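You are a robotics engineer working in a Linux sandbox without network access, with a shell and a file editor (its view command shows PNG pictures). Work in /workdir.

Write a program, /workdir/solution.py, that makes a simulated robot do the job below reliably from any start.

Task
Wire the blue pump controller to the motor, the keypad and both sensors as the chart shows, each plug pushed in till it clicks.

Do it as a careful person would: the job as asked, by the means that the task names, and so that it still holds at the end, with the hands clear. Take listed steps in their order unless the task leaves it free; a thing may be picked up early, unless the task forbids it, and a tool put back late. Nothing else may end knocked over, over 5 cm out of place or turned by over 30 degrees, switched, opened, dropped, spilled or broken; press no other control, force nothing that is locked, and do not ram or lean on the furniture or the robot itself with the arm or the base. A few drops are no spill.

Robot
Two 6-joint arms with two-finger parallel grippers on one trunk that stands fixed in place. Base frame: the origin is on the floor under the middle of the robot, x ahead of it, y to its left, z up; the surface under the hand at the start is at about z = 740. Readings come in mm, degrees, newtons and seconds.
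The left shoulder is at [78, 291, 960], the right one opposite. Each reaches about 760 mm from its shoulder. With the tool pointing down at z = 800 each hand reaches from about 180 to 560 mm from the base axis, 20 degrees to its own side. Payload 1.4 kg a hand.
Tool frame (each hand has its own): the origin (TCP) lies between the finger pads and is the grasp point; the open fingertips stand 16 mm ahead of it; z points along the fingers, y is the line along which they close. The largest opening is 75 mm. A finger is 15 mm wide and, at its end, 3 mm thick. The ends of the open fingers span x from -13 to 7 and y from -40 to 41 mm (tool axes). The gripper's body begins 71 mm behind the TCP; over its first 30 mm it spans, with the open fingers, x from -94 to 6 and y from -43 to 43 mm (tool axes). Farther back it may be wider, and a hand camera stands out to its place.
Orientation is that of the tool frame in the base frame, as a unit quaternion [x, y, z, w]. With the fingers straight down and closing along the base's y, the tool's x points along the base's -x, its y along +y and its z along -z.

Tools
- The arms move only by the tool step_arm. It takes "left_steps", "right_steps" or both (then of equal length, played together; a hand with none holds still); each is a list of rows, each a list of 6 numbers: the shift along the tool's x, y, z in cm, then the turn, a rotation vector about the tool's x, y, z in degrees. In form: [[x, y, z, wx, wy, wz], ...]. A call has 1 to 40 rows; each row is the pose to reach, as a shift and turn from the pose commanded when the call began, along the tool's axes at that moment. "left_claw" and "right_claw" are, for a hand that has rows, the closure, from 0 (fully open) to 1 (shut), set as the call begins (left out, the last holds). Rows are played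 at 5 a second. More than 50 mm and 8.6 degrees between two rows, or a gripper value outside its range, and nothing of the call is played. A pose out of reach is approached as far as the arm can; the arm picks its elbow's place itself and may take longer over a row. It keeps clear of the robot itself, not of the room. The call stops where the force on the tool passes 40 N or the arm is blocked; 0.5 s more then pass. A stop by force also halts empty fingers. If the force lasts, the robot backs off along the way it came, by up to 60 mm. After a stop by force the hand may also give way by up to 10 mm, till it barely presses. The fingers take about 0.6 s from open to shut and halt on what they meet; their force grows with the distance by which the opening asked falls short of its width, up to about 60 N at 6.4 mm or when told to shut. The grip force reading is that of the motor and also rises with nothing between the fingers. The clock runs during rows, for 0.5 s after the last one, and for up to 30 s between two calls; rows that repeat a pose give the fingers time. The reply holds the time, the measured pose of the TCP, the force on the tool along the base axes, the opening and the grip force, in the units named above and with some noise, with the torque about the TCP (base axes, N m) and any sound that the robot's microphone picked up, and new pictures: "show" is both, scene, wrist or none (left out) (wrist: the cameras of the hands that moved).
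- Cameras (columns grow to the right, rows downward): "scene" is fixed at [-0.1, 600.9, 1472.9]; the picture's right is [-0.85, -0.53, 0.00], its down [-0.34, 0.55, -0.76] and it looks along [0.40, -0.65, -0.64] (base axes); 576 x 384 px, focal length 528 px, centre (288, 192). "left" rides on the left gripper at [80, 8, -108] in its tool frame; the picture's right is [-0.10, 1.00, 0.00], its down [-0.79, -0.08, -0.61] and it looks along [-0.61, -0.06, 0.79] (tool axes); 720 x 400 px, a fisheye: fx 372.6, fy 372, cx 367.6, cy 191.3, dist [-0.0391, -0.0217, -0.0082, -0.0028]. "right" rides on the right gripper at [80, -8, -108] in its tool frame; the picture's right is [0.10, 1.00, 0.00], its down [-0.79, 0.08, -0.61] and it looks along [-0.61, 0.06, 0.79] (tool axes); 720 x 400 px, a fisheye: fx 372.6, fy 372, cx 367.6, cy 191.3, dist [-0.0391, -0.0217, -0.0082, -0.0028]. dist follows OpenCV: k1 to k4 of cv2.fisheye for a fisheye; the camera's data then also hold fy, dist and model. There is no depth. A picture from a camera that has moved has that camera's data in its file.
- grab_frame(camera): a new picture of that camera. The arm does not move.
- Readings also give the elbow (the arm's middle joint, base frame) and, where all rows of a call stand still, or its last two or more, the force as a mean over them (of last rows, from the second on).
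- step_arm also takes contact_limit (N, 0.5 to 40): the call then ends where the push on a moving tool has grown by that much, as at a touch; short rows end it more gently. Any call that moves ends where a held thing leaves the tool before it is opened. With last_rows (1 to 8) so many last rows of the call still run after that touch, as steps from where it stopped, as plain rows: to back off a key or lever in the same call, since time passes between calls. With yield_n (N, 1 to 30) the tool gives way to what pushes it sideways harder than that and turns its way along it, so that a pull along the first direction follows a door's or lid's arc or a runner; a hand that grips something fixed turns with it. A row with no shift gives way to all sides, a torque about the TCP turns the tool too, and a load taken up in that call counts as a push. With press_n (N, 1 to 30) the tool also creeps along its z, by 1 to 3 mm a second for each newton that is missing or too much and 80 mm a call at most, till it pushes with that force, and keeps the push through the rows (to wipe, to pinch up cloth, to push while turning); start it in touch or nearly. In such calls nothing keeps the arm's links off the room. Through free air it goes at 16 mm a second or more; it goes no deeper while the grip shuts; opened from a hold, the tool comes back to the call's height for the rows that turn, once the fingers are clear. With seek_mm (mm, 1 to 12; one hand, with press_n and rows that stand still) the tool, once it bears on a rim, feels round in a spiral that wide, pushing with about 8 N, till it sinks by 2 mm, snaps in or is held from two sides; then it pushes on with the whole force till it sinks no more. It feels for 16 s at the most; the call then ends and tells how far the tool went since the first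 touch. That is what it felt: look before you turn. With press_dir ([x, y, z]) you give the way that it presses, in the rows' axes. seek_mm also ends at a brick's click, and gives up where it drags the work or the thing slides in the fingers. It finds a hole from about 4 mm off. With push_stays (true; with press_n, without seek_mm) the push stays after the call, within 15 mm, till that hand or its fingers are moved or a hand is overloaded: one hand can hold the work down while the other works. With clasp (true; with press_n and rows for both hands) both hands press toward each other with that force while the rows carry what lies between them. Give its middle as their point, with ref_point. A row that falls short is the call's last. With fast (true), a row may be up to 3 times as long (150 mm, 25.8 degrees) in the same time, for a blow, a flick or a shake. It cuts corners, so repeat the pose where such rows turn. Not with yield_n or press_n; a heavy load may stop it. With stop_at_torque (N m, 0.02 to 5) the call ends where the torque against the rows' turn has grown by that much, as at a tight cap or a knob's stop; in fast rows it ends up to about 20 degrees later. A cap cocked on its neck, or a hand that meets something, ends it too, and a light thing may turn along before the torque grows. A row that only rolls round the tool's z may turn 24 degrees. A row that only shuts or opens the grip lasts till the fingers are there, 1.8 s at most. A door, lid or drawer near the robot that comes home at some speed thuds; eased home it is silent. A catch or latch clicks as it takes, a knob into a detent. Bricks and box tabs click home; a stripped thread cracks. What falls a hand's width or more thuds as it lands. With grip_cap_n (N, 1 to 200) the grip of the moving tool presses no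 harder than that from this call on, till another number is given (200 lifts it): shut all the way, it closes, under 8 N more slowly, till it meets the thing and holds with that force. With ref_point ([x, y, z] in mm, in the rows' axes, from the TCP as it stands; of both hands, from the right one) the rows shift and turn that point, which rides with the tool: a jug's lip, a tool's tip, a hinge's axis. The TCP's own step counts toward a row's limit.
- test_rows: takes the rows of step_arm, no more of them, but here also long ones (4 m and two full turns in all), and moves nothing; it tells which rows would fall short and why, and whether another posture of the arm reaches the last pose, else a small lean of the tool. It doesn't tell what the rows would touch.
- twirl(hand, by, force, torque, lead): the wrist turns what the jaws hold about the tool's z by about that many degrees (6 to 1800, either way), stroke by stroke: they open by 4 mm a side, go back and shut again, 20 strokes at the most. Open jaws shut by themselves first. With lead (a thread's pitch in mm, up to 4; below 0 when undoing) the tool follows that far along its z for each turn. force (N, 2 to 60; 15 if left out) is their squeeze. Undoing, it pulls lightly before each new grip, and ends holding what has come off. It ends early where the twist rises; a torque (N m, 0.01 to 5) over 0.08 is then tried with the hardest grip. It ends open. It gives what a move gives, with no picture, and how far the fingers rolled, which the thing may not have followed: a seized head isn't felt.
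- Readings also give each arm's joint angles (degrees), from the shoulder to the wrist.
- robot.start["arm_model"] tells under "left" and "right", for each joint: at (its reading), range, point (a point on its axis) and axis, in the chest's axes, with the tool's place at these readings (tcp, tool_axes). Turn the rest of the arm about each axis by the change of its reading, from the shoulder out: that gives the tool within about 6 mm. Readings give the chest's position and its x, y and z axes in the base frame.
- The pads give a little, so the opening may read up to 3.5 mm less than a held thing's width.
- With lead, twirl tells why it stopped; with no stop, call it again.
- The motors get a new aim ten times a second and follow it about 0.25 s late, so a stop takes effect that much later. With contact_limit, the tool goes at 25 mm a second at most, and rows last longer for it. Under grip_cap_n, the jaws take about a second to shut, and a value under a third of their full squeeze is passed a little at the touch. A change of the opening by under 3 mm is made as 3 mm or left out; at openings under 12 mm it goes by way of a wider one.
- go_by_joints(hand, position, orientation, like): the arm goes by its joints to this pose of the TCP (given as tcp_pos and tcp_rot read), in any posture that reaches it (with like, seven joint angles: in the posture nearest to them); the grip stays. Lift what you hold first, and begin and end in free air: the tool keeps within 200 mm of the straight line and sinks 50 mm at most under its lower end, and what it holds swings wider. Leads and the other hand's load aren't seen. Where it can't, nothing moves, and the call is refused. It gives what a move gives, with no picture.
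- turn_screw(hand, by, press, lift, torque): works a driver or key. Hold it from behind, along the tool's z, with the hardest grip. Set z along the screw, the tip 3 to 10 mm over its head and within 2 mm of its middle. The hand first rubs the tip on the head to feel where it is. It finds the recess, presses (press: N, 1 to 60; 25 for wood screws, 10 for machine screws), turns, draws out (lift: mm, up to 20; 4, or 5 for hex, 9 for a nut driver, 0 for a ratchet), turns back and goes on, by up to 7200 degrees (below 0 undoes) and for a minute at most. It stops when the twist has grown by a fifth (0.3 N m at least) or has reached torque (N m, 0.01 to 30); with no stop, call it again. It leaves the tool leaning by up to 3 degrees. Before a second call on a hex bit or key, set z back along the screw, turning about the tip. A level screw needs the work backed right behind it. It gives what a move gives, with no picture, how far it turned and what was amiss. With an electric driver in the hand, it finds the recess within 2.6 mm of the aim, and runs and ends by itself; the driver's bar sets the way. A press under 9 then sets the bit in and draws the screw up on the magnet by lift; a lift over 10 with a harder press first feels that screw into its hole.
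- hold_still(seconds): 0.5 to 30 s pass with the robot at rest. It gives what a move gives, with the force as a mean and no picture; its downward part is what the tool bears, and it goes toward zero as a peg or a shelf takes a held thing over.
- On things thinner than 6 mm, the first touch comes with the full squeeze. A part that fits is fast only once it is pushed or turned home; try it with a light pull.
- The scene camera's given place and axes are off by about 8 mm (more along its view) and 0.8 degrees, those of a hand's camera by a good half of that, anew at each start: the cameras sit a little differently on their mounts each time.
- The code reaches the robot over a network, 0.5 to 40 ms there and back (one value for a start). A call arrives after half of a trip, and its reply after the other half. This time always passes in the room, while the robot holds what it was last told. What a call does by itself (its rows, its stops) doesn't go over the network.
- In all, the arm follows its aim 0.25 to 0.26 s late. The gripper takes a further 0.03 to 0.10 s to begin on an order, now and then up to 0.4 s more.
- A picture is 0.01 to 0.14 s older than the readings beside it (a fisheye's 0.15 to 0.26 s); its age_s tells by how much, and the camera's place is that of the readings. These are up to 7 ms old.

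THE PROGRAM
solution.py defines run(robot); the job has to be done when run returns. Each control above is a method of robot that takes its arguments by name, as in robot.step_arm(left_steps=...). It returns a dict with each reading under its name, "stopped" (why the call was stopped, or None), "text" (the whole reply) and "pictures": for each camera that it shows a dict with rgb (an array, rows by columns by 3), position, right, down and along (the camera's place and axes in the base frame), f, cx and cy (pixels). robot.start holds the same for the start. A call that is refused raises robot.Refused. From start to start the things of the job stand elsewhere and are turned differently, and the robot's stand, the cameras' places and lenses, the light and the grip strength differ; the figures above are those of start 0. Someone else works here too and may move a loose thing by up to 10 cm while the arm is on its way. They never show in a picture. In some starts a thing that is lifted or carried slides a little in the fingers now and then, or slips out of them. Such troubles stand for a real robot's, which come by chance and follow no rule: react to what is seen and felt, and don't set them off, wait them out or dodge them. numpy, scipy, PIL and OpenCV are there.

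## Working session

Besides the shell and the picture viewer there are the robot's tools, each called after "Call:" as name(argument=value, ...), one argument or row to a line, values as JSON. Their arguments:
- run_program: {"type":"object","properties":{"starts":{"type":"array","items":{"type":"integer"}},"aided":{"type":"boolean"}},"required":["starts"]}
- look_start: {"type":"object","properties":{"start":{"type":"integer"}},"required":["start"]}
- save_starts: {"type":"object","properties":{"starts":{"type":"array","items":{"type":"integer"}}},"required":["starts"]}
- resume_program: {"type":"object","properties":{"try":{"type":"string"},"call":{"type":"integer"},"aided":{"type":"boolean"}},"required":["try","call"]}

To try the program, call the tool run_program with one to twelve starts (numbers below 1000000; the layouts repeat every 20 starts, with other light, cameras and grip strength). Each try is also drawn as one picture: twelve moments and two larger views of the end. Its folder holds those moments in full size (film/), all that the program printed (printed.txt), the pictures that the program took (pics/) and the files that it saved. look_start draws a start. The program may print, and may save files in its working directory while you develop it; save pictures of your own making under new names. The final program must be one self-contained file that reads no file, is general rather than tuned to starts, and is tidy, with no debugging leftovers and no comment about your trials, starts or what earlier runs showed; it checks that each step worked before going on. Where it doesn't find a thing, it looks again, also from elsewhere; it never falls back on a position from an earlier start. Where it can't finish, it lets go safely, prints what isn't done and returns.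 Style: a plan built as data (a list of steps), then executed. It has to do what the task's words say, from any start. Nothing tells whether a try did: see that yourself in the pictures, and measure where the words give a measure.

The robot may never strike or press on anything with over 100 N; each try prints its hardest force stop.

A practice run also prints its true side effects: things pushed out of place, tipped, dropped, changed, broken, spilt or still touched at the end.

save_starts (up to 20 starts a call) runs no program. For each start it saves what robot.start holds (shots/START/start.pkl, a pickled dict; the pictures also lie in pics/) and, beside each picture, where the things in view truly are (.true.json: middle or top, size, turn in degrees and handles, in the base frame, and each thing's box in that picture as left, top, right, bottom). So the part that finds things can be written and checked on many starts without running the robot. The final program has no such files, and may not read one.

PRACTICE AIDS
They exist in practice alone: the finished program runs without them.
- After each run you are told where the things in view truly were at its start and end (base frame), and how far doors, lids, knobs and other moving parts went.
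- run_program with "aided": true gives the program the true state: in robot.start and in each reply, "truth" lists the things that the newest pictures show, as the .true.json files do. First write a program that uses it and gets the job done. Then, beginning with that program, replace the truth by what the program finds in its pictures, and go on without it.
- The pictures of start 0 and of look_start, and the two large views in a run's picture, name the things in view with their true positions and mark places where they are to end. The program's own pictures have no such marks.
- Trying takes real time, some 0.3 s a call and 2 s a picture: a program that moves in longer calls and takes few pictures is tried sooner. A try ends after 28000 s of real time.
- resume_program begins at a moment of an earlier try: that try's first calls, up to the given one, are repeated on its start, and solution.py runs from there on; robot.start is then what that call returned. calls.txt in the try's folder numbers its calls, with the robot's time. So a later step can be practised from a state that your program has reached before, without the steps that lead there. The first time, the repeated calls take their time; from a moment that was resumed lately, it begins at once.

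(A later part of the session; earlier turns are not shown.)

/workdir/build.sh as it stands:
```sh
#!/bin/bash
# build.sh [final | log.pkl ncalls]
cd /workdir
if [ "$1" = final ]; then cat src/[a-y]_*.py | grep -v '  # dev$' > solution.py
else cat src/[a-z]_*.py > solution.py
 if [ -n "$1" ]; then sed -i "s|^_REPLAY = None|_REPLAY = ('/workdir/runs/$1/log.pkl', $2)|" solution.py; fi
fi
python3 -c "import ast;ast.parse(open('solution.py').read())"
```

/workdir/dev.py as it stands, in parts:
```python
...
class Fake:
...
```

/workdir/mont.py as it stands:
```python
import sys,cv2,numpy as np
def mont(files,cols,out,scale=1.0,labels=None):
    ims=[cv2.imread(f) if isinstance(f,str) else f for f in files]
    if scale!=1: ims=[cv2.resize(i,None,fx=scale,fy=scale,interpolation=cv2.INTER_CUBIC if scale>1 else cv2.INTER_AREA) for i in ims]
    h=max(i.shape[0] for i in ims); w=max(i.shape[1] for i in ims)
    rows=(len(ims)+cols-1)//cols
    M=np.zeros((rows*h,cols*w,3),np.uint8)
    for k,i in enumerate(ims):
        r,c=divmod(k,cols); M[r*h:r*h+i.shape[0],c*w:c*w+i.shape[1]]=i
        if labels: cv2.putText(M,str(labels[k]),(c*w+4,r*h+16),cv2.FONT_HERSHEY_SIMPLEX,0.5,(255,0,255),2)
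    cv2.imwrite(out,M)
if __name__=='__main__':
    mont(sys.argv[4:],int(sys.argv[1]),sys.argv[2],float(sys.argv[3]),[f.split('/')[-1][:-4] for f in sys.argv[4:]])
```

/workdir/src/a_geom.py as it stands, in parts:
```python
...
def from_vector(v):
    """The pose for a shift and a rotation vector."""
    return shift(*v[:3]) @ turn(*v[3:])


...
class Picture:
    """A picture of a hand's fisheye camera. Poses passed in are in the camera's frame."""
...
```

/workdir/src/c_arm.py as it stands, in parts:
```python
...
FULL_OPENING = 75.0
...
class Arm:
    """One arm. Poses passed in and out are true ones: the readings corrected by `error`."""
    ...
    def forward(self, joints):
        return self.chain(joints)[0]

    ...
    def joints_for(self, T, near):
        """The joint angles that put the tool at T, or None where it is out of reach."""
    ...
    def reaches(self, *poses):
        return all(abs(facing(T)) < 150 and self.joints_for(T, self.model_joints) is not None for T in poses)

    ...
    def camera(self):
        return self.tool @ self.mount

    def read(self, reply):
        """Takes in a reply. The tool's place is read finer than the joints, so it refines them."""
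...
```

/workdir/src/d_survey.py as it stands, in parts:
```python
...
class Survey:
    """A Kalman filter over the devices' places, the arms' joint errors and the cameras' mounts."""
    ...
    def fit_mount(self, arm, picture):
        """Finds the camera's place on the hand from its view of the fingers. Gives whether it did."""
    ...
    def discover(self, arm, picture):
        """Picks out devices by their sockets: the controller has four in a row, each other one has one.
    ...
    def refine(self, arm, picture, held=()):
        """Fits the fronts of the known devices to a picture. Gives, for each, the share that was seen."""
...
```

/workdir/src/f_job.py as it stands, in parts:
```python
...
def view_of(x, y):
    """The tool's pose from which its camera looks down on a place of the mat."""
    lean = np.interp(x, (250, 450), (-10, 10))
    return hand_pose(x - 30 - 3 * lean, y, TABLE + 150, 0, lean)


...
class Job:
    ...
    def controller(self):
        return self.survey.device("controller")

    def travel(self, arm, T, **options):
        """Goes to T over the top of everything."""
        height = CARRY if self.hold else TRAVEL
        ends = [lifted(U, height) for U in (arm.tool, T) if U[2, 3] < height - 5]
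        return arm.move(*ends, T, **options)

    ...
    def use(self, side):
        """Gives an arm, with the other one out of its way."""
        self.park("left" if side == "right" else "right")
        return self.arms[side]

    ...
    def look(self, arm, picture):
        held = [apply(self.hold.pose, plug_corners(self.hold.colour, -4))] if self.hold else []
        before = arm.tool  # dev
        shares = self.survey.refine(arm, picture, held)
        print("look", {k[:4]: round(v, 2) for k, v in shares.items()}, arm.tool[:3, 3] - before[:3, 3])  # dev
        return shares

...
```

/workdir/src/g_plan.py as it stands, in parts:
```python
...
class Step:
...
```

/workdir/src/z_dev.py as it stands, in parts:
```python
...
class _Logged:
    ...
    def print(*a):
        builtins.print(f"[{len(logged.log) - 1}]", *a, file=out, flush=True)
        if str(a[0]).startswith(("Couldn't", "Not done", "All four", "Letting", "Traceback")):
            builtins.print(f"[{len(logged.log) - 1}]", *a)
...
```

View /workdir/tmp/pv.png

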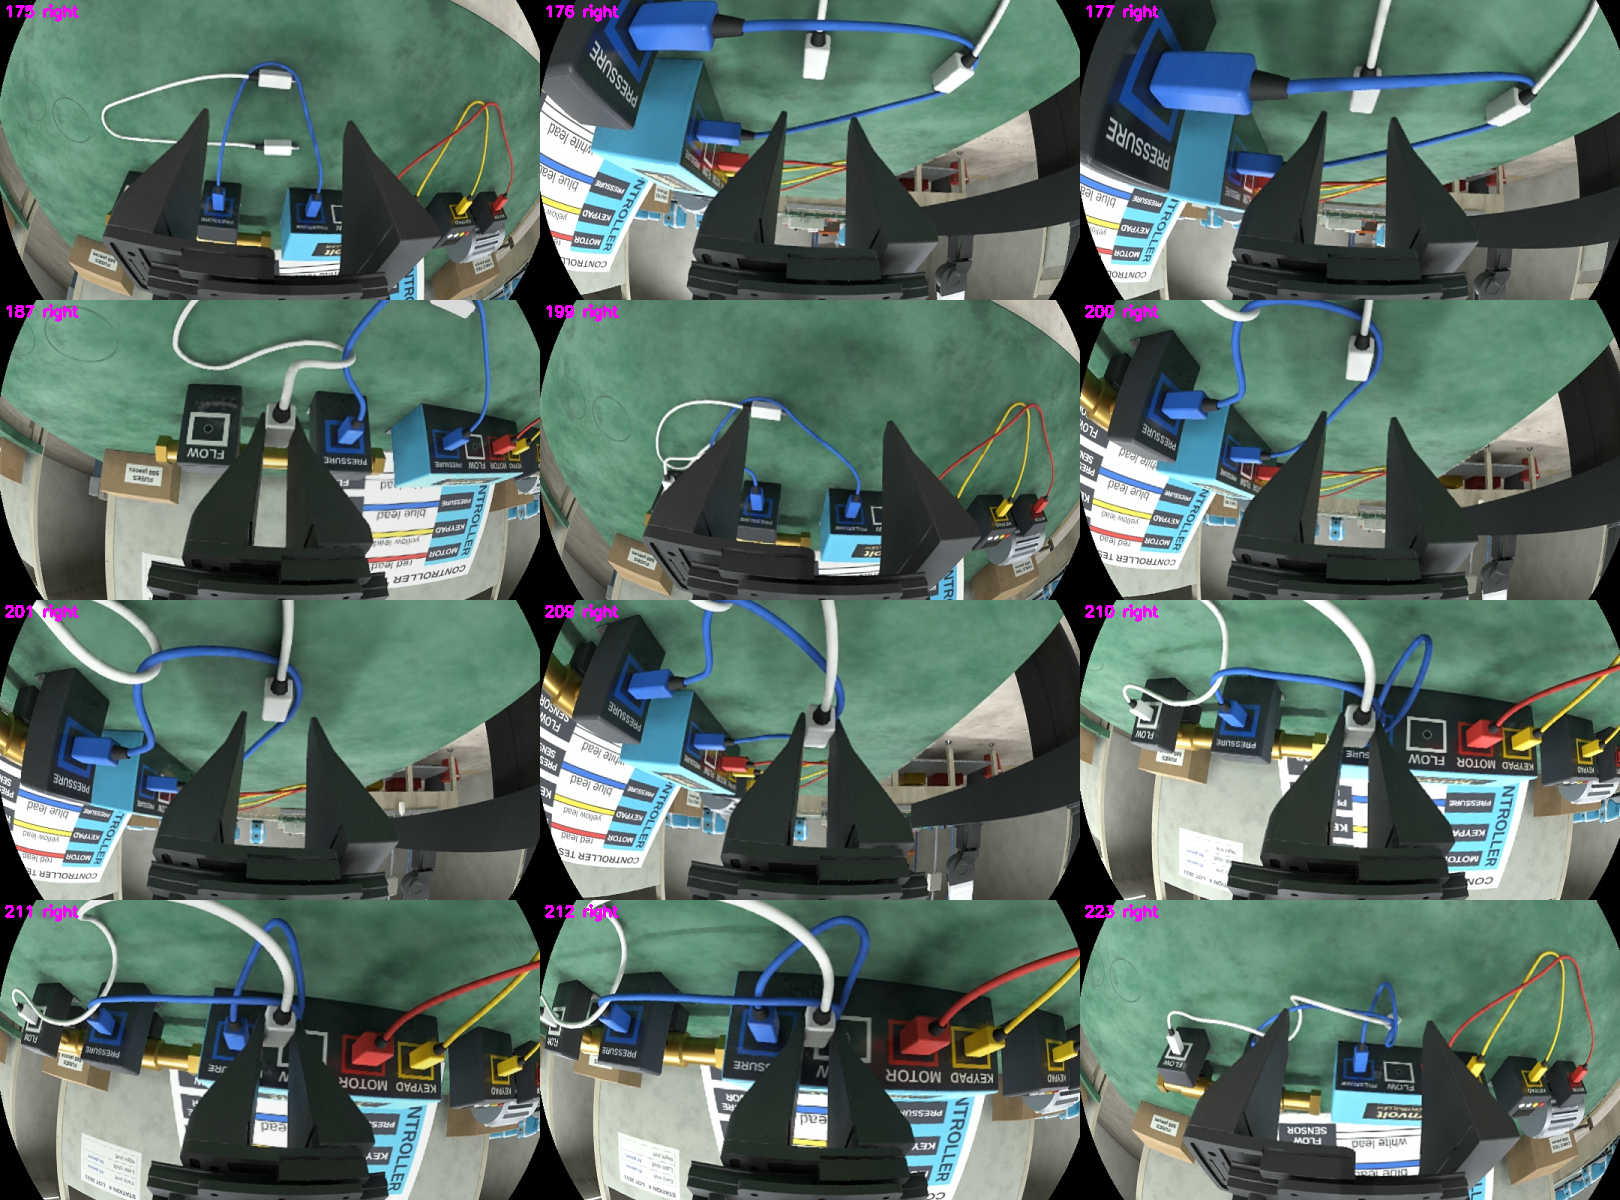

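```bash
cd /workdir; cat > t20.py <<'E'
from dev import *
# joint-level lag at the end of each call
def series(run):
    L=pickle.load(open(f'/workdir/runs/{run}/log.pkl','rb')); f=Fake(L[0][2])
    arms={h:Arm(f,h) for h in('left','right')}
    for i,(name,k,r) in enumerate(L[1:],1):
        h='left' if 'left_steps' in k else 'right'; a=arms[h]
        rows=np.array(k[h+'_steps'])*(10,10,10,1,1,1)
        o=a.forward(a.command); q0=a.joints.copy(); c0=a.command.copy()
        c=a.command
        for row in rows: c=a.joints_for(o@from_vector(row),c)
        a.read(r); a.command=a.joints if r['stopped'] else c
        yield i,h,len(rows),q0,c0,a.joints.copy(),c,k,r,a
if __name__=='__main__':
  for i,h,n,q0,c0,q,c,k,r,a in series(sys.argv[1]):
    if int(sys.argv[2])<=i<=int(sys.argv[3]): print(i,h[0],n,'dc',c-c0,'dq',q-q0,'lag',c-q,'F',a.force)
E
python3 t20.py 015_start0 70 90;  python3 t20.py 015_start0 128 146
```

```text
70 r 1 dc [ 0.3   0.21 -1.05 -0.52  0.21  0.52] dq [ 0.26  0.42 -0.64 -0.44  0.12  0.59] lag [ 0.39  0.52 -0.25 -0.17  0.51  0.41] F [-1.4 -1.   0.3]
71 r 1 dc [ 0.05 -1.46  1.1   0.76  0.09 -0.66] dq [ 0.13 -0.07  0.03  0.72  0.19 -0.2 ] lag [ 0.31 -0.86  0.82 -0.12  0.41 -0.05] F [ 2.7  1.4 -0.2]
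72 r 3 dc [-0.83  3.17  0.78 -3.   -0.87  0.45] dq [-0.29  1.52  1.07 -2.6  -0.11  0.3 ] lag [-0.23  0.78  0.53 -0.52 -0.35  0.09] F [ 0.8 -0.5 -0.6]
73 r 1 dc [-0.05  0.42 -1.3  -0.58  0.09 -0.54] dq [-0.01  0.52 -0.61 -0.41  0.01 -0.1 ] lag [-0.27  0.68 -0.16 -0.68 -0.27 -0.35] F [-1.4 -0.1 -0.4]
74 r 1 dc [-0.04 -0.94  1.1  -0.16  0.02 -0.08] dq [-0.02 -0.08  0.13 -0.08  0.    0.  ] lag [-0.29 -0.19  0.81 -0.77 -0.25 -0.42] F [0.2 2.1 1.2]
75 r 1 dc [-0.02 -0.25  0.26 -0.08 -0.02 -0.08] dq [-0.   -0.26  0.68 -0.8  -0.    0.  ] lag [-0.3  -0.18  0.39 -0.05 -0.27 -0.5 ] F [0.8 1.1 1.7]
76 r 1 dc [-0.02  1.13 -1.36  1.15  0.02 -0.08] dq [-0.22  0.12 -0.2   0.59 -0.29 -0.6 ] lag [-0.1   0.83 -0.77  0.51  0.04  0.02] F [-1.9 -1.7  1.7]
77 r 1 dc [ 0.74  0.11 -0.22  0.13  0.61  0.77] dq [ 0.33  0.29 -0.84  0.87  0.29  0.4 ] lag [ 0.32  0.65 -0.14 -0.24  0.36  0.4 ] F [ 0.8  0.2 -0.2]
78 r 4 dc [0. 0. 0. 0. 0. 0.] dq [ 0.05  0.05 -0.06  0.12 -0.21  0.1 ] lag [ 0.26  0.6  -0.08 -0.36  0.57  0.29] F [-0.86 -0.75  0.55]
79 r 9 dc [-0.   -7.65 -3.85 10.45 -0.    0.  ] dq [ 0.04 -6.02 -3.07  9.73  0.31 -0.1 ] lag [ 0.22 -1.03 -0.86  0.36  0.26  0.39] F [-0.1  -0.11 -0.63]
80 r 28 dc [ -5.16 -21.22  37.09 -17.97  40.78  67.69] dq [ -4.74 -21.53  35.97 -18.22  40.78  67.8 ] lag [-0.2  -0.73  0.26  0.61  0.26  0.28] F [ 1.26  0.65 -0.52]
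81 r 12 dc [-9.16  3.48  1.49 -6.4  -5.82 -8.27] dq [-9.    2.25  1.87 -5.61 -5.1  -7.6 ] lag [-0.36  0.49 -0.12 -0.18 -0.47 -0.38] F [-0.55 -0.18  0.39]
82 r 6 dc [-1.25  4.61 -5.1  -0.62 -0.75 -1.13] dq [-1.35  4.56 -4.56 -0.79 -0.78 -1.3 ] lag [-0.25  0.54 -0.66 -0.01 -0.44 -0.21] F [-1.41 -0.2   0.05]
83 r 4 dc [-0.29  0.92 -1.85  1.55 -0.32 -0.25] dq [-0.19  0.98 -1.99  1.51 -0.3   0.  ] lag [-0.36  0.48 -0.51  0.04 -0.46 -0.45] F [-0.8 -0.7 -0.5]
84 r 3 dc [-0.26  0.47 -0.72 -0.14 -0.1  -0.32] dq [-0.36  0.6  -1.11  0.19 -0.28 -0.6 ] lag [-0.26  0.35 -0.12 -0.29 -0.28 -0.17] F [-0.6  0.1  0.1]
85 r 2 dc [-0.06  0.48 -0.83  0.8   0.73  0.59] dq [-0.15  0.26 -0.1  -0.02  0.08  0.11] lag [-0.18  0.56 -0.86  0.52  0.38  0.31] F [-1.6 -0.5 -0.1]
86 r 3 dc [-0.07  0.48 -1.15  0.48 -0.59 -0.67] dq [-0.03  0.37 -1.4   1.01 -0.29 -0.1 ] lag [-0.22  0.67 -0.6  -0.    0.07 -0.26] F [-1.9  0.4 -1.1]
87 r 9 dc [ 0.31 -0.71  0.83 -0.51  0.15  0.27] dq [ 0.05 -0.04  0.49 -1.19  0.18  0.1 ] lag [ 0.03  0.01 -0.27  0.68  0.04 -0.1 ] F [-0.1  0.5  0.7]
88 r 9 dc [-0.09  0.28 -0.5   0.2  -0.05 -0.08] dq [-0.07  0.45 -0.8   0.29  0.02 -0.1 ] lag [ 0.01 -0.16  0.03  0.59 -0.03 -0.07] F [ 0.8  0.3 -1.2]
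89 r 9 dc [-0.14  0.43 -0.77  0.31 -0.07 -0.12] dq [-0.05  0.37 -0.27 -0.77  0.08 -0.2 ] lag [-0.08 -0.09 -0.46  1.68 -0.19  0.01] F [ 3.8  0.6 -4.9]
90 r 4 dc [0. 0. 0. 0. 0. 0.] dq [-0.02  0.07 -0.   -0.09  0.11 -0.  ] lag [-0.06 -0.16 -0.46  1.77 -0.3   0.01] F [ 0.02 -0.26  0.1 ]
128 l 12 dc [-8.26  8.19 -8.46  0.82 -5.63 -6.8 ] dq [-8.22  8.1  -8.22  0.79 -4.99 -6.2 ] lag [-0.27  0.5  -0.62  0.14 -0.32 -0.32] F [-1.37 -0.06  0.02]
129 l 6 dc [ 1.14  4.59 -3.95 -1.91  0.96  0.91] dq [ 0.77  4.37 -3.96 -1.29  0.41  0.4 ] lag [ 0.11  0.73 -0.61 -0.49  0.23  0.19] F [-1.18  0.09  0.24]
130 l 4 dc [ 0.26  0.98 -1.58  1.11  0.45  0.45] dq [ 0.04  0.9  -1.21  0.09  0.18  0.3 ] lag [ 0.33  0.8  -0.98  0.52  0.5   0.33] F [-1.4 -0.1 -0.3]
131 l 3 dc [ 0.21  0.56 -1.22  0.5   0.18  0.12] dq [ 0.27  0.8  -1.59  0.6   0.11  0.2 ] lag [ 0.27  0.57 -0.61  0.42  0.57  0.26] F [-1.3 -0.4 -0.3]
132 l 1 dc [ 0.01  0.41 -0.48  0.26  0.11 -0.18] dq [ 0.1   0.47 -0.81  0.6   0.3  -0.1 ] lag [ 0.18  0.51 -0.28  0.07  0.38  0.17] F [0.8 0.2 0.4]
133 l 2 dc [-0.4   0.49 -0.8   0.14 -0.89  0.23] dq [-0.13  0.49 -0.59  0.41 -0.23  0.21] lag [-0.09  0.51 -0.5  -0.2  -0.29  0.2 ] F [-0.5 -0.1 -0.8]
134 l 9 dc [ 0.05 -0.86  0.79 -0.3   0.35 -0.29] dq [ 0.06 -0.06  0.19 -0.29  0.11 -0.2 ] lag [-0.1  -0.29  0.1  -0.21 -0.05  0.11] F [ 1.6  1.7 -0.1]
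135 l 9 dc [-0. -0.  0. -0. -0. -0.] dq [ 0.07  0.03  0.21 -0.4   0.11  0.1 ] lag [-0.18 -0.33 -0.11  0.2  -0.16  0.02] F [-0.6  0.5 -0.7]
136 l 4 dc [-0.83 -4.31  6.76 -2.95 -0.66 -0.7 ] dq [-0.76 -3.49  5.89 -1.91 -0.42 -0.3 ] lag [-0.25 -1.15  0.76 -0.85 -0.4  -0.39] F [ 0.8 -0.4 -0.7]
137 l 5 dc [-0.33 -3.89  2.24  2.2  -0.18 -0.33] dq [-0.47 -4.12  2.59  1.1  -0.51 -0.5 ] lag [-0.11 -0.91  0.41  0.26 -0.07 -0.22] F [ 1.42 -0.28 -0.86]
138 l 6 dc [ 1.14  6.58 -5.55 -1.13  0.9   0.99] dq [ 0.99  5.   -4.35 -0.77  0.5   0.4 ] lag [ 0.04  0.67 -0.79 -0.11  0.33  0.37] F [-1.27 -0.04  0.18]
139 l 4 dc [-0.44  0.97 -1.9   1.36  0.15  0.23] dq [-0.3   1.18 -2.49  1.34  0.3   0.2 ] lag [-0.1   0.46 -0.21 -0.1   0.18  0.41] F [-0.7 -0.5  0.7]
140 l 2 dc [ 0.63  0.49 -0.6  -0.41 -0.68  0.09] dq [ 0.31  0.38 -0.36 -0.29 -0.27  0.39] lag [ 0.21  0.57 -0.45 -0.21 -0.24  0.1 ] F [-1.  -0.5 -0.5]
141 l 2 dc [ 0.1   0.49 -0.85  1.12  0.76 -0.62] dq [ 0.14  0.54 -1.09  1.12  0.38 -0.5 ] lag [ 0.17  0.51 -0.22 -0.21  0.13 -0.02] F [-0.7 -0.3  1. ]
142 l 3 dc [ 0.04  0.49 -0.86 -0.4  -0.68  0.6 ] dq [ 0.08  0.33 -0.81  0.19 -0.19  0.3 ] lag [ 0.13  0.68 -0.27 -0.8  -0.36  0.28] F [-1.5  0.7  0.5]
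143 l 9 dc [-0.28 -0.53  0.22  0.52  0.37 -0.25] dq [-0.19  0.12 -0.01 -0.51 -0.   -0.1 ] lag [ 0.03  0.02 -0.04  0.23  0.02  0.13] F [ 0.5 -0.2  1.4]
144 l 9 dc [ 0.04  0.28 -0.49  0.21  0.02  0.03] dq [ 0.12  0.48 -0.54 -0.32  0.09  0.1 ] lag [-0.05 -0.17  0.    0.76 -0.05  0.06] F [ 1.1  0.7 -1.6]
145 l 9 dc [ 0.08  0.58 -1.02  0.43  0.04  0.06] dq [-0.16  0.68 -1.19  0.31 -0.32 -0.1 ] lag [ 0.18 -0.28  0.17  0.88  0.31  0.21] F [ 3.7 -0.5 -4.8]
146 l 4 dc [0. 0. 0. 0. 0. 0.] dq [-0.01  0.03 -0.03  0.14  0.   -0.1 ] lag [ 0.19 -0.31  0.2   0.74  0.31  0.31] F [ 0.16 -0.29 -0.98]
numpy/linalg/_linalg.py:2431: RuntimeWarning: invalid value encountered in det
  r = _umath_linalg.det(a, signature=signature)
Traceback (most recent call last):
  File "/workdir/t20.py", line 15, in <module>
    for i,h,n,q0,c0,q,c,k,r,a in series(sys.argv[1]):
                                 ~~~~~~^^^^^^^^^^^^^
  File "/workdir/t20.py", line 11, in series
    for row in rows: c=a.joints_for(o@from_vector(row),c)
                       ~~~~~~~~~~~~^^^^^^^^^^^^^^^^^^^^^^
  File "<string>", line 548, in joints_for
  File "<string>", line 51, in to_vector
  File "scipy/spatial/transform/_rotation.pyx", line 1159, in scipy.spatial.transform._rotation.Rotation.from_matrix
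numpy.linalg.LinAlgError: SVD did not converge
numpy/linalg/_linalg.py:2431: RuntimeWarning: invalid value encountered in det
  r = _umath_linalg.det(a, signature=signature)
Traceback (most recent call last):
  File "/workdir/t20.py", line 15, in <module>
    for i,h,n,q0,c0,q,c,k,r,a in series(sys.argv[1]):
                                 ~~~~~~^^^^^^^^^^^^^
  File "/workdir/t20.py", line 11, in series
    for row in rows: c=a.joints_for(o@from_vector(row),c)
                       ~~~~~~~~~~~~^^^^^^^^^^^^^^^^^^^^^^
  File "<string>", line 548, in joints_for
  File "<string>", line 51, in to_vector
  File "scipy/spatial/transform/_rotation.pyx", line 1159, in scipy.spatial.transform._rotation.Rotation.from_matrix
numpy.linalg.LinAlgError: SVD did not converge
```

```bash
cd /workdir; cat > t21.py <<'E'
from dev import *
out={}
for s in range(20):
    est=[]
    for n in (s,s+20):
        st=pickle.load(open(f'shots/{n}/start.pkl','rb')); f=Fake(st)
        arms={h:Arm(f,h) for h in('left','right')}; S=Survey(list(arms.values()))
        for h,a in arms.items():
            p=Picture(st['pictures'][h]); S.fit_mount(a,p)
            if S.discover(a,p): S.refine(a,p)
        if 'controller' in S.found: est.append(S.state[S.parts['controller']].copy())
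    print(s,est,flush=True); out[s]=est
pickle.dump(out,open('tmp/ctrl.pkl','wb'))
E
timeout 550 python3 t21.py
```

```text
0 []
1 [array([535.6 ,  50.8 ,  -0.14]), array([541.28,  46.07,  -1.3 ])]
2 []
3 []
4 []
5 [array([533.28,   8.02,   0.19])]
6 [array([485.47,  50.29,   0.07])]
7 []
8 []
9 []
10 [array([493.64, -46.65,  -1.45])]
11 [array([544.9 , -39.99,   0.25]), array([541.13, -39.18,   0.34])]
12 [array([492.04,  41.23,  -1.24]), array([474.1 ,  35.08,   0.59])]
13 []
14 []
15 [array([478.53,   4.65,   1.69])]
16 []
17 []
18 []
19 []
```

```bash
cd /workdir; cat > src/y_exp.py <<'E'


def overview(job, side):
    arm = job.use(side)
    front, middle = job.controller[:2, 3]
    for back, beside in ((100, 90), (220, 90), (220, 260), (100, 260)):
        T = view_of(front - back, middle + arm.sign * beside)
        if arm.reaches(T):
            picture = job.travel(arm, T, opening=FULL_OPENING, look=True)
            job.look(arm, picture)
            print("CAM", arm.camera.round(5).tolist())
        else:
            print("unreachable", back, beside)


def make_plan():
    return [Step("x", a, (side,)) for side in ("left", "right") for a in (Job.learn_devices, overview)]
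E
./build.sh
```

```text
(no output)
```

Call:
run_program(
  starts=[2,3,4,5,6,7,8,9,10,11,12,13],
  aided=true,
)

```text
start 2: the program ran to its end; ended at 4 s after 1 calls; force stops 0; side effects: none; picture: runs/016_start2/film.png
truly, at the start (base frame, mm): red lead middle [392.0, 304.0, 742.0]; red plug middle [333.0, 185.0, 748.0], turned 163.0 degrees; red plug middle [375.0, 172.0, 748.0], turned 163.0 degrees; yellow lead middle [463.0, 238.0, 743.0]; yellow plug middle [428.0, 135.0, 747.0], turned 172.0 degrees; yellow plug middle [471.0, 129.0, 747.0], turned 172.0 degrees; blue lead middle [457.0, -73.0, 743.0]; blue plug middle [439.0, 32.0, 747.0], turned -2.0 degrees; blue plug middle [483.0, 31.0, 747.0], turned -2.0 degrees; white lead middle [360.0, -35.0, 742.0]; white plug middle [311.0, 87.0, 747.0], turned 12.0 degrees; white plug middle [354.0, 97.0, 747.0], turned 12.0 degrees
truly, at the end (base frame, mm): red lead middle [392.0, 304.0, 742.0]; red plug middle [333.0, 185.0, 748.0], turned 163.0 degrees; red plug middle [375.0, 172.0, 748.0], turned 163.0 degrees; yellow lead middle [463.0, 238.0, 743.0]; yellow plug middle [428.0, 135.0, 747.0], turned 172.0 degrees; yellow plug middle [471.0, 129.0, 747.0], turned 172.0 degrees; blue lead middle [457.0, -73.0, 743.0]; blue plug middle [439.0, 32.0, 747.0], turned -2.0 degrees; blue plug middle [483.0, 31.0, 747.0], turned -2.0 degrees; white lead middle [360.0, -35.0, 742.0]; white plug middle [311.0, 87.0, 747.0], turned 12.0 degrees; white plug middle [354.0, 97.0, 747.0], turned 12.0 degrees
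[1] Couldn't x: the left arm doesn't reach [ 290.  262. 1032.]
[1] Couldn't x: the left arm doesn't reach [ 290.  262. 1032.]
[1] Couldn't x: the left arm doesn't reach [ 290.  262. 1032.]
[1] Couldn't x: the left arm doesn't reach [ 290.  262. 1032.]
[1] Couldn't x: the left arm doesn't reach [ 287.  264. 1034.]
[1] Couldn't x: the left arm doesn't reach [ 287.  264. 1034.]
[1] Couldn't x: the left arm doesn't reach [ 287.  264. 1034.]
[1] Couldn't x: the left arm doesn't reach [ 287.  264. 1034.]
[1] Couldn't x: the left arm doesn't reach [ 288.  269. 1032.]
[1] Couldn't x: the left arm doesn't reach [ 288.  269. 1032.]
[1] Couldn't x: the left arm doesn't reach [ 288.  269. 1032.]
[1] Couldn't x: the left arm doesn't reach [ 288.  269. 1032.]
[1] Couldn't x: the left arm doesn't reach [ 288.  269. 1032.]
[1] Couldn't x: the left arm doesn't reach [ 288.  269. 1032.]
[1] Couldn't x: the left arm doesn't reach [ 288.  269. 1032.]
[1] Couldn't x: the left arm doesn't reach [ 288.  269. 1032.]
[1] Not done: x; x; x; x

start 3: the program ran to its end; ended at 76 s after 22 calls; force stops 0; side effects: none; picture: runs/016_start3/film.png
truly, at the start (base frame, mm): red lead middle [222.0, 62.0, 742.0]; red plug middle [240.0, -69.0, 748.0], turned -163.0 degrees; red plug middle [282.0, -56.0, 748.0], turned -163.0 degrees; yellow lead middle [459.0, 254.0, 743.0]; yellow plug middle [406.0, 165.0, 747.0], turned 150.0 degrees; yellow plug middle [445.0, 143.0, 747.0], turned 150.0 degrees; blue lead middle [447.0, -107.0, 743.0]; blue plug middle [417.0, -4.0, 747.0], turned 4.0 degrees; blue plug middle [461.0, 0.0, 747.0], turned 4.0 degrees; white lead middle [219.0, -272.0, 742.0]; white plug middle [252.0, -144.0, 747.0], turned -24.0 degrees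; white plug middle [292.0, -162.0, 747.0], turned -24.0 degrees
truly, at the end (base frame, mm): red lead middle [222.0, 62.0, 742.0]; red plug middle [240.0, -69.0, 748.0], turned -163.0 degrees; red plug middle [282.0, -56.0, 748.0], turned -163.0 degrees; yellow lead middle [459.0, 254.0, 743.0]; yellow plug middle [406.0, 165.0, 747.0], turned 150.0 degrees; yellow plug middle [445.0, 143.0, 747.0], turned 150.0 degrees; blue lead middle [447.0, -107.0, 743.0]; blue plug middle [417.0, -4.0, 747.0], turned 4.0 degrees; blue plug middle [461.0, 0.0, 747.0], turned 4.0 degrees; white lead middle [219.0, -272.0, 742.0]; white plug middle [252.0, -144.0, 747.0], turned -24.0 degrees; white plug middle [292.0, -162.0, 747.0], turned -24.0 degrees
[22] All four leads are plugged in.

start 4: the program ran to its end; ended at 4 s after 1 calls; force stops 0; side effects: none; picture: runs/016_start4/film.png
truly, at the start (base frame, mm): red lead middle [329.0, 218.0, 744.0]; red plug middle [257.0, 105.0, 748.0], turned 156.0 degrees; red plug middle [297.0, 89.0, 749.0], turned 159.0 degrees; yellow lead middle [348.0, 112.0, 743.0]; yellow plug middle [338.0, 4.0, 747.0], turned -173.0 degrees; yellow plug middle [381.0, 9.0, 747.0], turned -174.0 degrees; blue lead middle [447.0, -262.0, 743.0]; blue plug middle [388.0, -172.0, 747.0], turned 22.0 degrees; blue plug middle [428.0, -156.0, 747.0], turned 22.0 degrees; white lead middle [342.0, -218.0, 742.0]; white plug middle [276.0, -104.0, 747.0], turned 21.0 degrees; white plug middle [317.0, -89.0, 747.0], turned 21.0 degrees
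truly, at the end (base frame, mm): red lead middle [329.0, 218.0, 744.0]; red plug middle [257.0, 105.0, 748.0], turned 156.0 degrees; red plug middle [297.0, 89.0, 749.0], turned 159.0 degrees; yellow lead middle [348.0, 112.0, 743.0]; yellow plug middle [338.0, 4.0, 747.0], turned -173.0 degrees; yellow plug middle [381.0, 9.0, 747.0], turned -174.0 degrees; blue lead middle [447.0, -262.0, 743.0]; blue plug middle [388.0, -172.0, 747.0], turned 22.0 degrees; blue plug middle [428.0, -156.0, 747.0], turned 22.0 degrees; white lead middle [342.0, -218.0, 742.0]; white plug middle [276.0, -104.0, 747.0], turned 21.0 degrees; white plug middle [317.0, -89.0, 747.0], turned 21.0 degrees
[0] Couldn't x: the right arm doesn't reach [ 275. -193. 1032.]
[0] Couldn't x: the right arm doesn't reach [ 275. -193. 1032.]
[0] Couldn't x: the right arm doesn't reach [ 275. -193. 1032.]
[0] Couldn't x: the right arm doesn't reach [ 275. -193. 1032.]
[0] Couldn't x: the right arm doesn't reach [ 275. -193. 1032.]
[0] Couldn't x: the right arm doesn't reach [ 275. -193. 1032.]
[0] Couldn't x: the right arm doesn't reach [ 275. -193. 1032.]
[0] Couldn't x: the right arm doesn't reach [ 275. -193. 1032.]
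[1] Couldn't x: the right arm doesn't reach [ 278. -187. 1030.]
[1] Couldn't x: the right arm doesn't reach [ 278. -187. 1030.]
[1] Couldn't x: the right arm doesn't reach [ 278. -187. 1030.]
[1] Couldn't x: the right arm doesn't reach [ 278. -187. 1030.]
[1] Couldn't x: the right arm doesn't reach [ 273. -188. 1032.]
[1] Couldn't x: the right arm doesn't reach [ 273. -188. 1032.]
[1] Couldn't x: the right arm doesn't reach [ 273. -188. 1032.]
[1] Couldn't x: the right arm doesn't reach [ 273. -188. 1032.]
[1] Not done: x; x; x; x

start 5: the program ran to its end; ended at 72 s after 22 calls; force stops 0; side effects: none; picture: runs/016_start5/film.png
truly, at the start (base frame, mm): red lead middle [331.0, 247.0, 743.0]; red plug middle [310.0, 112.0, 748.0], turned 179.0 degrees; red plug middle [351.0, 119.0, 748.0], turned 179.0 degrees; yellow lead middle [395.0, 198.0, 744.0]; yellow plug middle [423.0, 94.0, 747.0], turned -155.0 degrees; yellow plug middle [463.0, 111.0, 747.0], turned -153.0 degrees; blue lead middle [413.0, -183.0, 743.0]; blue plug middle [409.0, -76.0, 747.0], turned -10.0 degrees; blue plug middle [452.0, -83.0, 747.0], turned -10.0 degrees; white lead middle [309.0, -129.0, 742.0]; white plug middle [311.0, 3.0, 747.0], turned -11.0 degrees; white plug middle [355.0, -6.0, 747.0], turned -11.0 degrees
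truly, at the end (base frame, mm): red lead middle [331.0, 247.0, 743.0]; red plug middle [310.0, 112.0, 748.0], turned 179.0 degrees; red plug middle [351.0, 119.0, 748.0], turned 179.0 degrees; yellow lead middle [395.0, 198.0, 744.0]; yellow plug middle [423.0, 94.0, 747.0], turned -155.0 degrees; yellow plug middle [463.0, 111.0, 747.0], turned -153.0 degrees; blue lead middle [413.0, -183.0, 743.0]; blue plug middle [409.0, -76.0, 747.0], turned -10.0 degrees; blue plug middle [452.0, -83.0, 747.0], turned -10.0 degrees; white lead middle [309.0, -129.0, 742.0]; white plug middle [311.0, 3.0, 747.0], turned -11.0 degrees; white plug middle [355.0, -6.0, 747.0], turned -11.0 degrees
[22] All four leads are plugged in.

start 6: the program ran to its end; ended at 73 s after 22 calls; force stops 0; side effects: none; picture: runs/016_start6/film.png
truly, at the start (base frame, mm): red lead middle [354.0, 340.0, 742.0]; red plug middle [278.0, 230.0, 748.0], turned 155.0 degrees; red plug middle [317.0, 212.0, 748.0], turned 155.0 degrees; yellow lead middle [421.0, 139.0, 743.0]; yellow plug middle [356.0, 52.0, 747.0], turned 154.0 degrees; yellow plug middle [395.0, 33.0, 747.0], turned 154.0 degrees; blue lead middle [455.0, -208.0, 743.0]; blue plug middle [399.0, -124.0, 747.0], turned 33.0 degrees; blue plug middle [436.0, -100.0, 747.0], turned 33.0 degrees; white lead middle [275.0, -242.0, 742.0]; white plug middle [259.0, -111.0, 747.0], turned -2.0 degrees; white plug middle [303.0, -113.0, 747.0], turned -3.0 degrees
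truly, at the end (base frame, mm): red lead middle [354.0, 340.0, 742.0]; red plug middle [278.0, 230.0, 748.0], turned 155.0 degrees; red plug middle [317.0, 212.0, 748.0], turned 155.0 degrees; yellow lead middle [421.0, 139.0, 743.0]; yellow plug middle [356.0, 52.0, 747.0], turned 154.0 degrees; yellow plug middle [395.0, 33.0, 747.0], turned 154.0 degrees; blue lead middle [455.0, -208.0, 743.0]; blue plug middle [399.0, -124.0, 747.0], turned 33.0 degrees; blue plug middle [436.0, -100.0, 747.0], turned 33.0 degrees; white lead middle [275.0, -242.0, 742.0]; white plug middle [259.0, -111.0, 747.0], turned -2.0 degrees; white plug middle [303.0, -113.0, 747.0], turned -3.0 degrees
[22] All four leads are plugged in.

start 7: the program ran to its end; ended at 74 s after 22 calls; force stops 0; side effects: none; picture: runs/016_start7/film.png
truly, at the start (base frame, mm): red lead middle [316.0, 14.0, 742.0]; red plug middle [381.0, -102.0, 748.0], turned -142.0 degrees; red plug middle [415.0, -75.0, 748.0], turned -142.0 degrees; yellow lead middle [347.0, 188.0, 743.0]; yellow plug middle [360.0, 80.0, 747.0], turned -162.0 degrees; yellow plug middle [402.0, 94.0, 747.0], turned -162.0 degrees; blue lead middle [431.0, -362.0, 743.0]; blue plug middle [404.0, -258.0, 747.0], turned 3.0 degrees; blue plug middle [448.0, -256.0, 747.0], turned 3.0 degrees; white lead middle [347.0, -301.0, 742.0]; white plug middle [369.0, -177.0, 747.0], turned -8.0 degrees; white plug middle [413.0, -183.0, 747.0], turned -8.0 degrees
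truly, at the end (base frame, mm): red lead middle [316.0, 14.0, 742.0]; red plug middle [381.0, -102.0, 748.0], turned -142.0 degrees; red plug middle [415.0, -75.0, 748.0], turned -142.0 degrees; yellow lead middle [347.0, 188.0, 743.0]; yellow plug middle [360.0, 80.0, 747.0], turned -162.0 degrees; yellow plug middle [402.0, 94.0, 747.0], turned -162.0 degrees; blue lead middle [431.0, -362.0, 743.0]; blue plug middle [404.0, -258.0, 747.0], turned 3.0 degrees; blue plug middle [448.0, -256.0, 747.0], turned 3.0 degrees; white lead middle [347.0, -301.0, 742.0]; white plug middle [369.0, -177.0, 747.0], turned -8.0 degrees; white plug middle [413.0, -183.0, 747.0], turned -8.0 degrees
[22] All four leads are plugged in.

start 8: the program ran to its end; ended at 75 s after 22 calls; force stops 0; side effects: none; picture: runs/016_start8/film.png
truly, at the start (base frame, mm): red lead middle [372.0, 92.0, 743.0]; red plug middle [298.0, -18.0, 748.0], turned 154.0 degrees; red plug middle [335.0, -34.0, 748.0], turned 159.0 degrees; yellow lead middle [396.0, 57.0, 745.0]; yellow plug middle [412.0, -51.0, 747.0], turned -159.0 degrees; yellow plug middle [454.0, -34.0, 747.0], turned -161.0 degrees; blue lead middle [338.0, -252.0, 744.0]; blue plug middle [376.0, -152.0, 747.0], turned -34.0 degrees; blue plug middle [413.0, -175.0, 747.0], turned -31.0 degrees; white lead middle [326.0, -266.0, 744.0]; white plug middle [260.0, -152.0, 747.0], turned 20.0 degrees; white plug middle [293.0, -138.0, 747.0], turned 23.0 degrees
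truly, at the end (base frame, mm): red lead middle [372.0, 92.0, 743.0]; red plug middle [298.0, -18.0, 748.0], turned 154.0 degrees; red plug middle [335.0, -34.0, 748.0], turned 159.0 degrees; yellow lead middle [396.0, 57.0, 745.0]; yellow plug middle [412.0, -51.0, 747.0], turned -159.0 degrees; yellow plug middle [454.0, -34.0, 747.0], turned -161.0 degrees; blue lead middle [338.0, -252.0, 744.0]; blue plug middle [376.0, -152.0, 747.0], turned -34.0 degrees; blue plug middle [413.0, -175.0, 747.0], turned -31.0 degrees; white lead middle [326.0, -266.0, 744.0]; white plug middle [260.0, -152.0, 747.0], turned 20.0 degrees; white plug middle [293.0, -138.0, 747.0], turned 23.0 degrees
[22] All four leads are plugged in.

start 9: the program ran to its end; ended at 79 s after 23 calls; force stops 0; side effects: none; picture: runs/016_start9/film.png
truly, at the start (base frame, mm): red lead middle [288.0, 289.0, 742.0]; red plug middle [299.0, 156.0, 748.0], turned -166.0 degrees; red plug middle [342.0, 167.0, 748.0], turned -166.0 degrees; yellow lead middle [457.0, 249.0, 743.0]; yellow plug middle [421.0, 146.0, 747.0], turned 173.0 degrees; yellow plug middle [465.0, 141.0, 747.0], turned 173.0 degrees; blue lead middle [383.0, -61.0, 743.0]; blue plug middle [397.0, 45.0, 747.0], turned -19.0 degrees; blue plug middle [438.0, 30.0, 747.0], turned -19.0 degrees; white lead middle [237.0, -95.0, 735.0]; white plug middle [300.0, 21.0, 747.0], turned -38.0 degrees; white plug middle [334.0, -7.0, 747.0], turned -38.0 degrees
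truly, at the end (base frame, mm): red lead middle [288.0, 289.0, 742.0]; red plug middle [299.0, 156.0, 748.0], turned -166.0 degrees; red plug middle [342.0, 167.0, 748.0], turned -166.0 degrees; yellow lead middle [457.0, 249.0, 743.0]; yellow plug middle [421.0, 146.0, 747.0], turned 173.0 degrees; yellow plug middle [465.0, 141.0, 747.0], turned 173.0 degrees; blue lead middle [383.0, -61.0, 743.0]; blue plug middle [397.0, 45.0, 747.0], turned -19.0 degrees; blue plug middle [438.0, 30.0, 747.0], turned -19.0 degrees; white lead middle [237.0, -95.0, 735.0]; white plug middle [300.0, 21.0, 747.0], turned -38.0 degrees; white plug middle [334.0, -7.0, 747.0], turned -38.0 degrees
[23] All four leads are plugged in.

start 10: the program ran to its end; ended at 75 s after 22 calls; force stops 0; side effects: none; picture: runs/016_start10/film.png
truly, at the start (base frame, mm): red lead middle [254.0, 175.0, 742.0]; red plug middle [239.0, 43.0, 748.0], turned -177.0 degrees; red plug middle [283.0, 45.0, 748.0], turned -177.0 degrees; yellow lead middle [420.0, 154.0, 743.0]; yellow plug middle [387.0, 50.0, 747.0], turned 174.0 degrees; yellow plug middle [431.0, 46.0, 747.0], turned 174.0 degrees; blue lead middle [400.0, -220.0, 743.0]; blue plug middle [380.0, -115.0, 747.0], turned -1.0 degrees; blue plug middle [424.0, -116.0, 747.0], turned -1.0 degrees; white lead middle [254.0, -221.0, 742.0]; white plug middle [258.0, -90.0, 747.0], turned -11.0 degrees; white plug middle [301.0, -98.0, 747.0], turned -11.0 degrees
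truly, at the end (base frame, mm): red lead middle [254.0, 175.0, 742.0]; red plug middle [239.0, 43.0, 748.0], turned -177.0 degrees; red plug middle [283.0, 45.0, 748.0], turned -177.0 degrees; yellow lead middle [420.0, 154.0, 743.0]; yellow plug middle [387.0, 50.0, 747.0], turned 174.0 degrees; yellow plug middle [431.0, 46.0, 747.0], turned 174.0 degrees; blue lead middle [400.0, -220.0, 743.0]; blue plug middle [380.0, -115.0, 747.0], turned -1.0 degrees; blue plug middle [424.0, -116.0, 747.0], turned -1.0 degrees; white lead middle [254.0, -221.0, 742.0]; white plug middle [258.0, -90.0, 747.0], turned -11.0 degrees; white plug middle [301.0, -98.0, 747.0], turned -11.0 degrees
[22] All four leads are plugged in.

start 11: the program ran to its end; ended at 74 s after 22 calls; force stops 0; side effects: none; picture: runs/016_start11/film.png
truly, at the start (base frame, mm): red lead middle [279.0, 212.0, 742.0]; red plug middle [297.0, 81.0, 748.0], turned -163.0 degrees; red plug middle [339.0, 94.0, 748.0], turned -163.0 degrees; yellow lead middle [478.0, 70.0, 743.0]; yellow plug middle [415.0, -19.0, 747.0], turned 157.0 degrees; yellow plug middle [456.0, -36.0, 747.0], turned 157.0 degrees; blue lead middle [417.0, -221.0, 743.0]; blue plug middle [417.0, -114.0, 747.0], turned -12.0 degrees; blue plug middle [460.0, -123.0, 747.0], turned -12.0 degrees; white lead middle [315.0, -217.0, 742.0]; white plug middle [316.0, -85.0, 747.0], turned -10.0 degrees; white plug middle [360.0, -93.0, 747.0], turned -10.0 degrees
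truly, at the end (base frame, mm): red lead middle [279.0, 212.0, 742.0]; red plug middle [297.0, 81.0, 748.0], turned -163.0 degrees; red plug middle [339.0, 94.0, 748.0], turned -163.0 degrees; yellow lead middle [478.0, 70.0, 743.0]; yellow plug middle [415.0, -19.0, 747.0], turned 157.0 degrees; yellow plug middle [456.0, -36.0, 747.0], turned 157.0 degrees; blue lead middle [417.0, -221.0, 743.0]; blue plug middle [417.0, -114.0, 747.0], turned -12.0 degrees; blue plug middle [460.0, -123.0, 747.0], turned -12.0 degrees; white lead middle [315.0, -217.0, 742.0]; white plug middle [316.0, -85.0, 747.0], turned -10.0 degrees; white plug middle [360.0, -93.0, 747.0], turned -10.0 degrees
[22] All four leads are plugged in.

start 12: the program ran to its end; ended at 75 s after 22 calls; force stops 0; side effects: none; picture: runs/016_start12/film.png
truly, at the start (base frame, mm): red lead middle [265.0, 384.0, 742.0]; red plug middle [277.0, 251.0, 748.0], turned -165.0 degrees; red plug middle [319.0, 263.0, 748.0], turned -165.0 degrees; yellow lead middle [436.0, 158.0, 743.0]; yellow plug middle [401.0, 55.0, 747.0], turned 173.0 degrees; yellow plug middle [445.0, 50.0, 747.0], turned 173.0 degrees; blue lead middle [388.0, -214.0, 743.0]; blue plug middle [392.0, -106.0, 747.0], turned -14.0 degrees; blue plug middle [434.0, -118.0, 747.0], turned -15.0 degrees; white lead middle [323.0, -140.0, 742.0]; white plug middle [284.0, -15.0, 747.0], turned 8.0 degrees; white plug middle [328.0, -8.0, 747.0], turned 8.0 degrees
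truly, at the end (base frame, mm): red lead middle [265.0, 384.0, 742.0]; red plug middle [277.0, 251.0, 748.0], turned -165.0 degrees; red plug middle [319.0, 263.0, 748.0], turned -165.0 degrees; yellow lead middle [436.0, 158.0, 743.0]; yellow plug middle [401.0, 55.0, 747.0], turned 173.0 degrees; yellow plug middle [445.0, 50.0, 747.0], turned 173.0 degrees; blue lead middle [388.0, -214.0, 743.0]; blue plug middle [392.0, -106.0, 747.0], turned -14.0 degrees; blue plug middle [434.0, -118.0, 747.0], turned -15.0 degrees; white lead middle [323.0, -140.0, 742.0]; white plug middle [284.0, -15.0, 747.0], turned 8.0 degrees; white plug middle [328.0, -8.0, 747.0], turned 8.0 degrees
[22] All four leads are plugged in.

start 13: the program ran to its end; ended at 74 s after 22 calls; force stops 0; side effects: none; picture: runs/016_start13/film.png
truly, at the start (base frame, mm): red lead middle [327.0, 144.0, 742.0]; red plug middle [266.0, 26.0, 748.0], turned 162.0 degrees; red plug middle [308.0, 12.0, 748.0], turned 162.0 degrees; yellow lead middle [376.0, 32.0, 743.0]; yellow plug middle [391.0, -76.0, 747.0], turned -161.0 degrees; yellow plug middle [432.0, -61.0, 747.0], turned -161.0 degrees; blue lead middle [432.0, -370.0, 743.0]; blue plug middle [413.0, -265.0, 747.0], turned -1.0 degrees; blue plug middle [457.0, -266.0, 747.0], turned -1.0 degrees; white lead middle [287.0, -271.0, 742.0]; white plug middle [296.0, -139.0, 747.0], turned -13.0 degrees; white plug middle [339.0, -150.0, 747.0], turned -13.0 degrees
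truly, at the end (base frame, mm): red lead middle [327.0, 144.0, 742.0]; red plug middle [266.0, 26.0, 748.0], turned 162.0 degrees; red plug middle [308.0, 12.0, 748.0], turned 162.0 degrees; yellow lead middle [376.0, 32.0, 743.0]; yellow plug middle [391.0, -76.0, 747.0], turned -161.0 degrees; yellow plug middle [432.0, -61.0, 747.0], turned -161.0 degrees; blue lead middle [432.0, -370.0, 743.0]; blue plug middle [413.0, -265.0, 747.0], turned -1.0 degrees; blue plug middle [457.0, -266.0, 747.0], turned -1.0 degrees; white lead middle [287.0, -271.0, 742.0]; white plug middle [296.0, -139.0, 747.0], turned -13.0 degrees; white plug middle [339.0, -150.0, 747.0], turned -13.0 degrees
[22] All four leads are plugged in.
```

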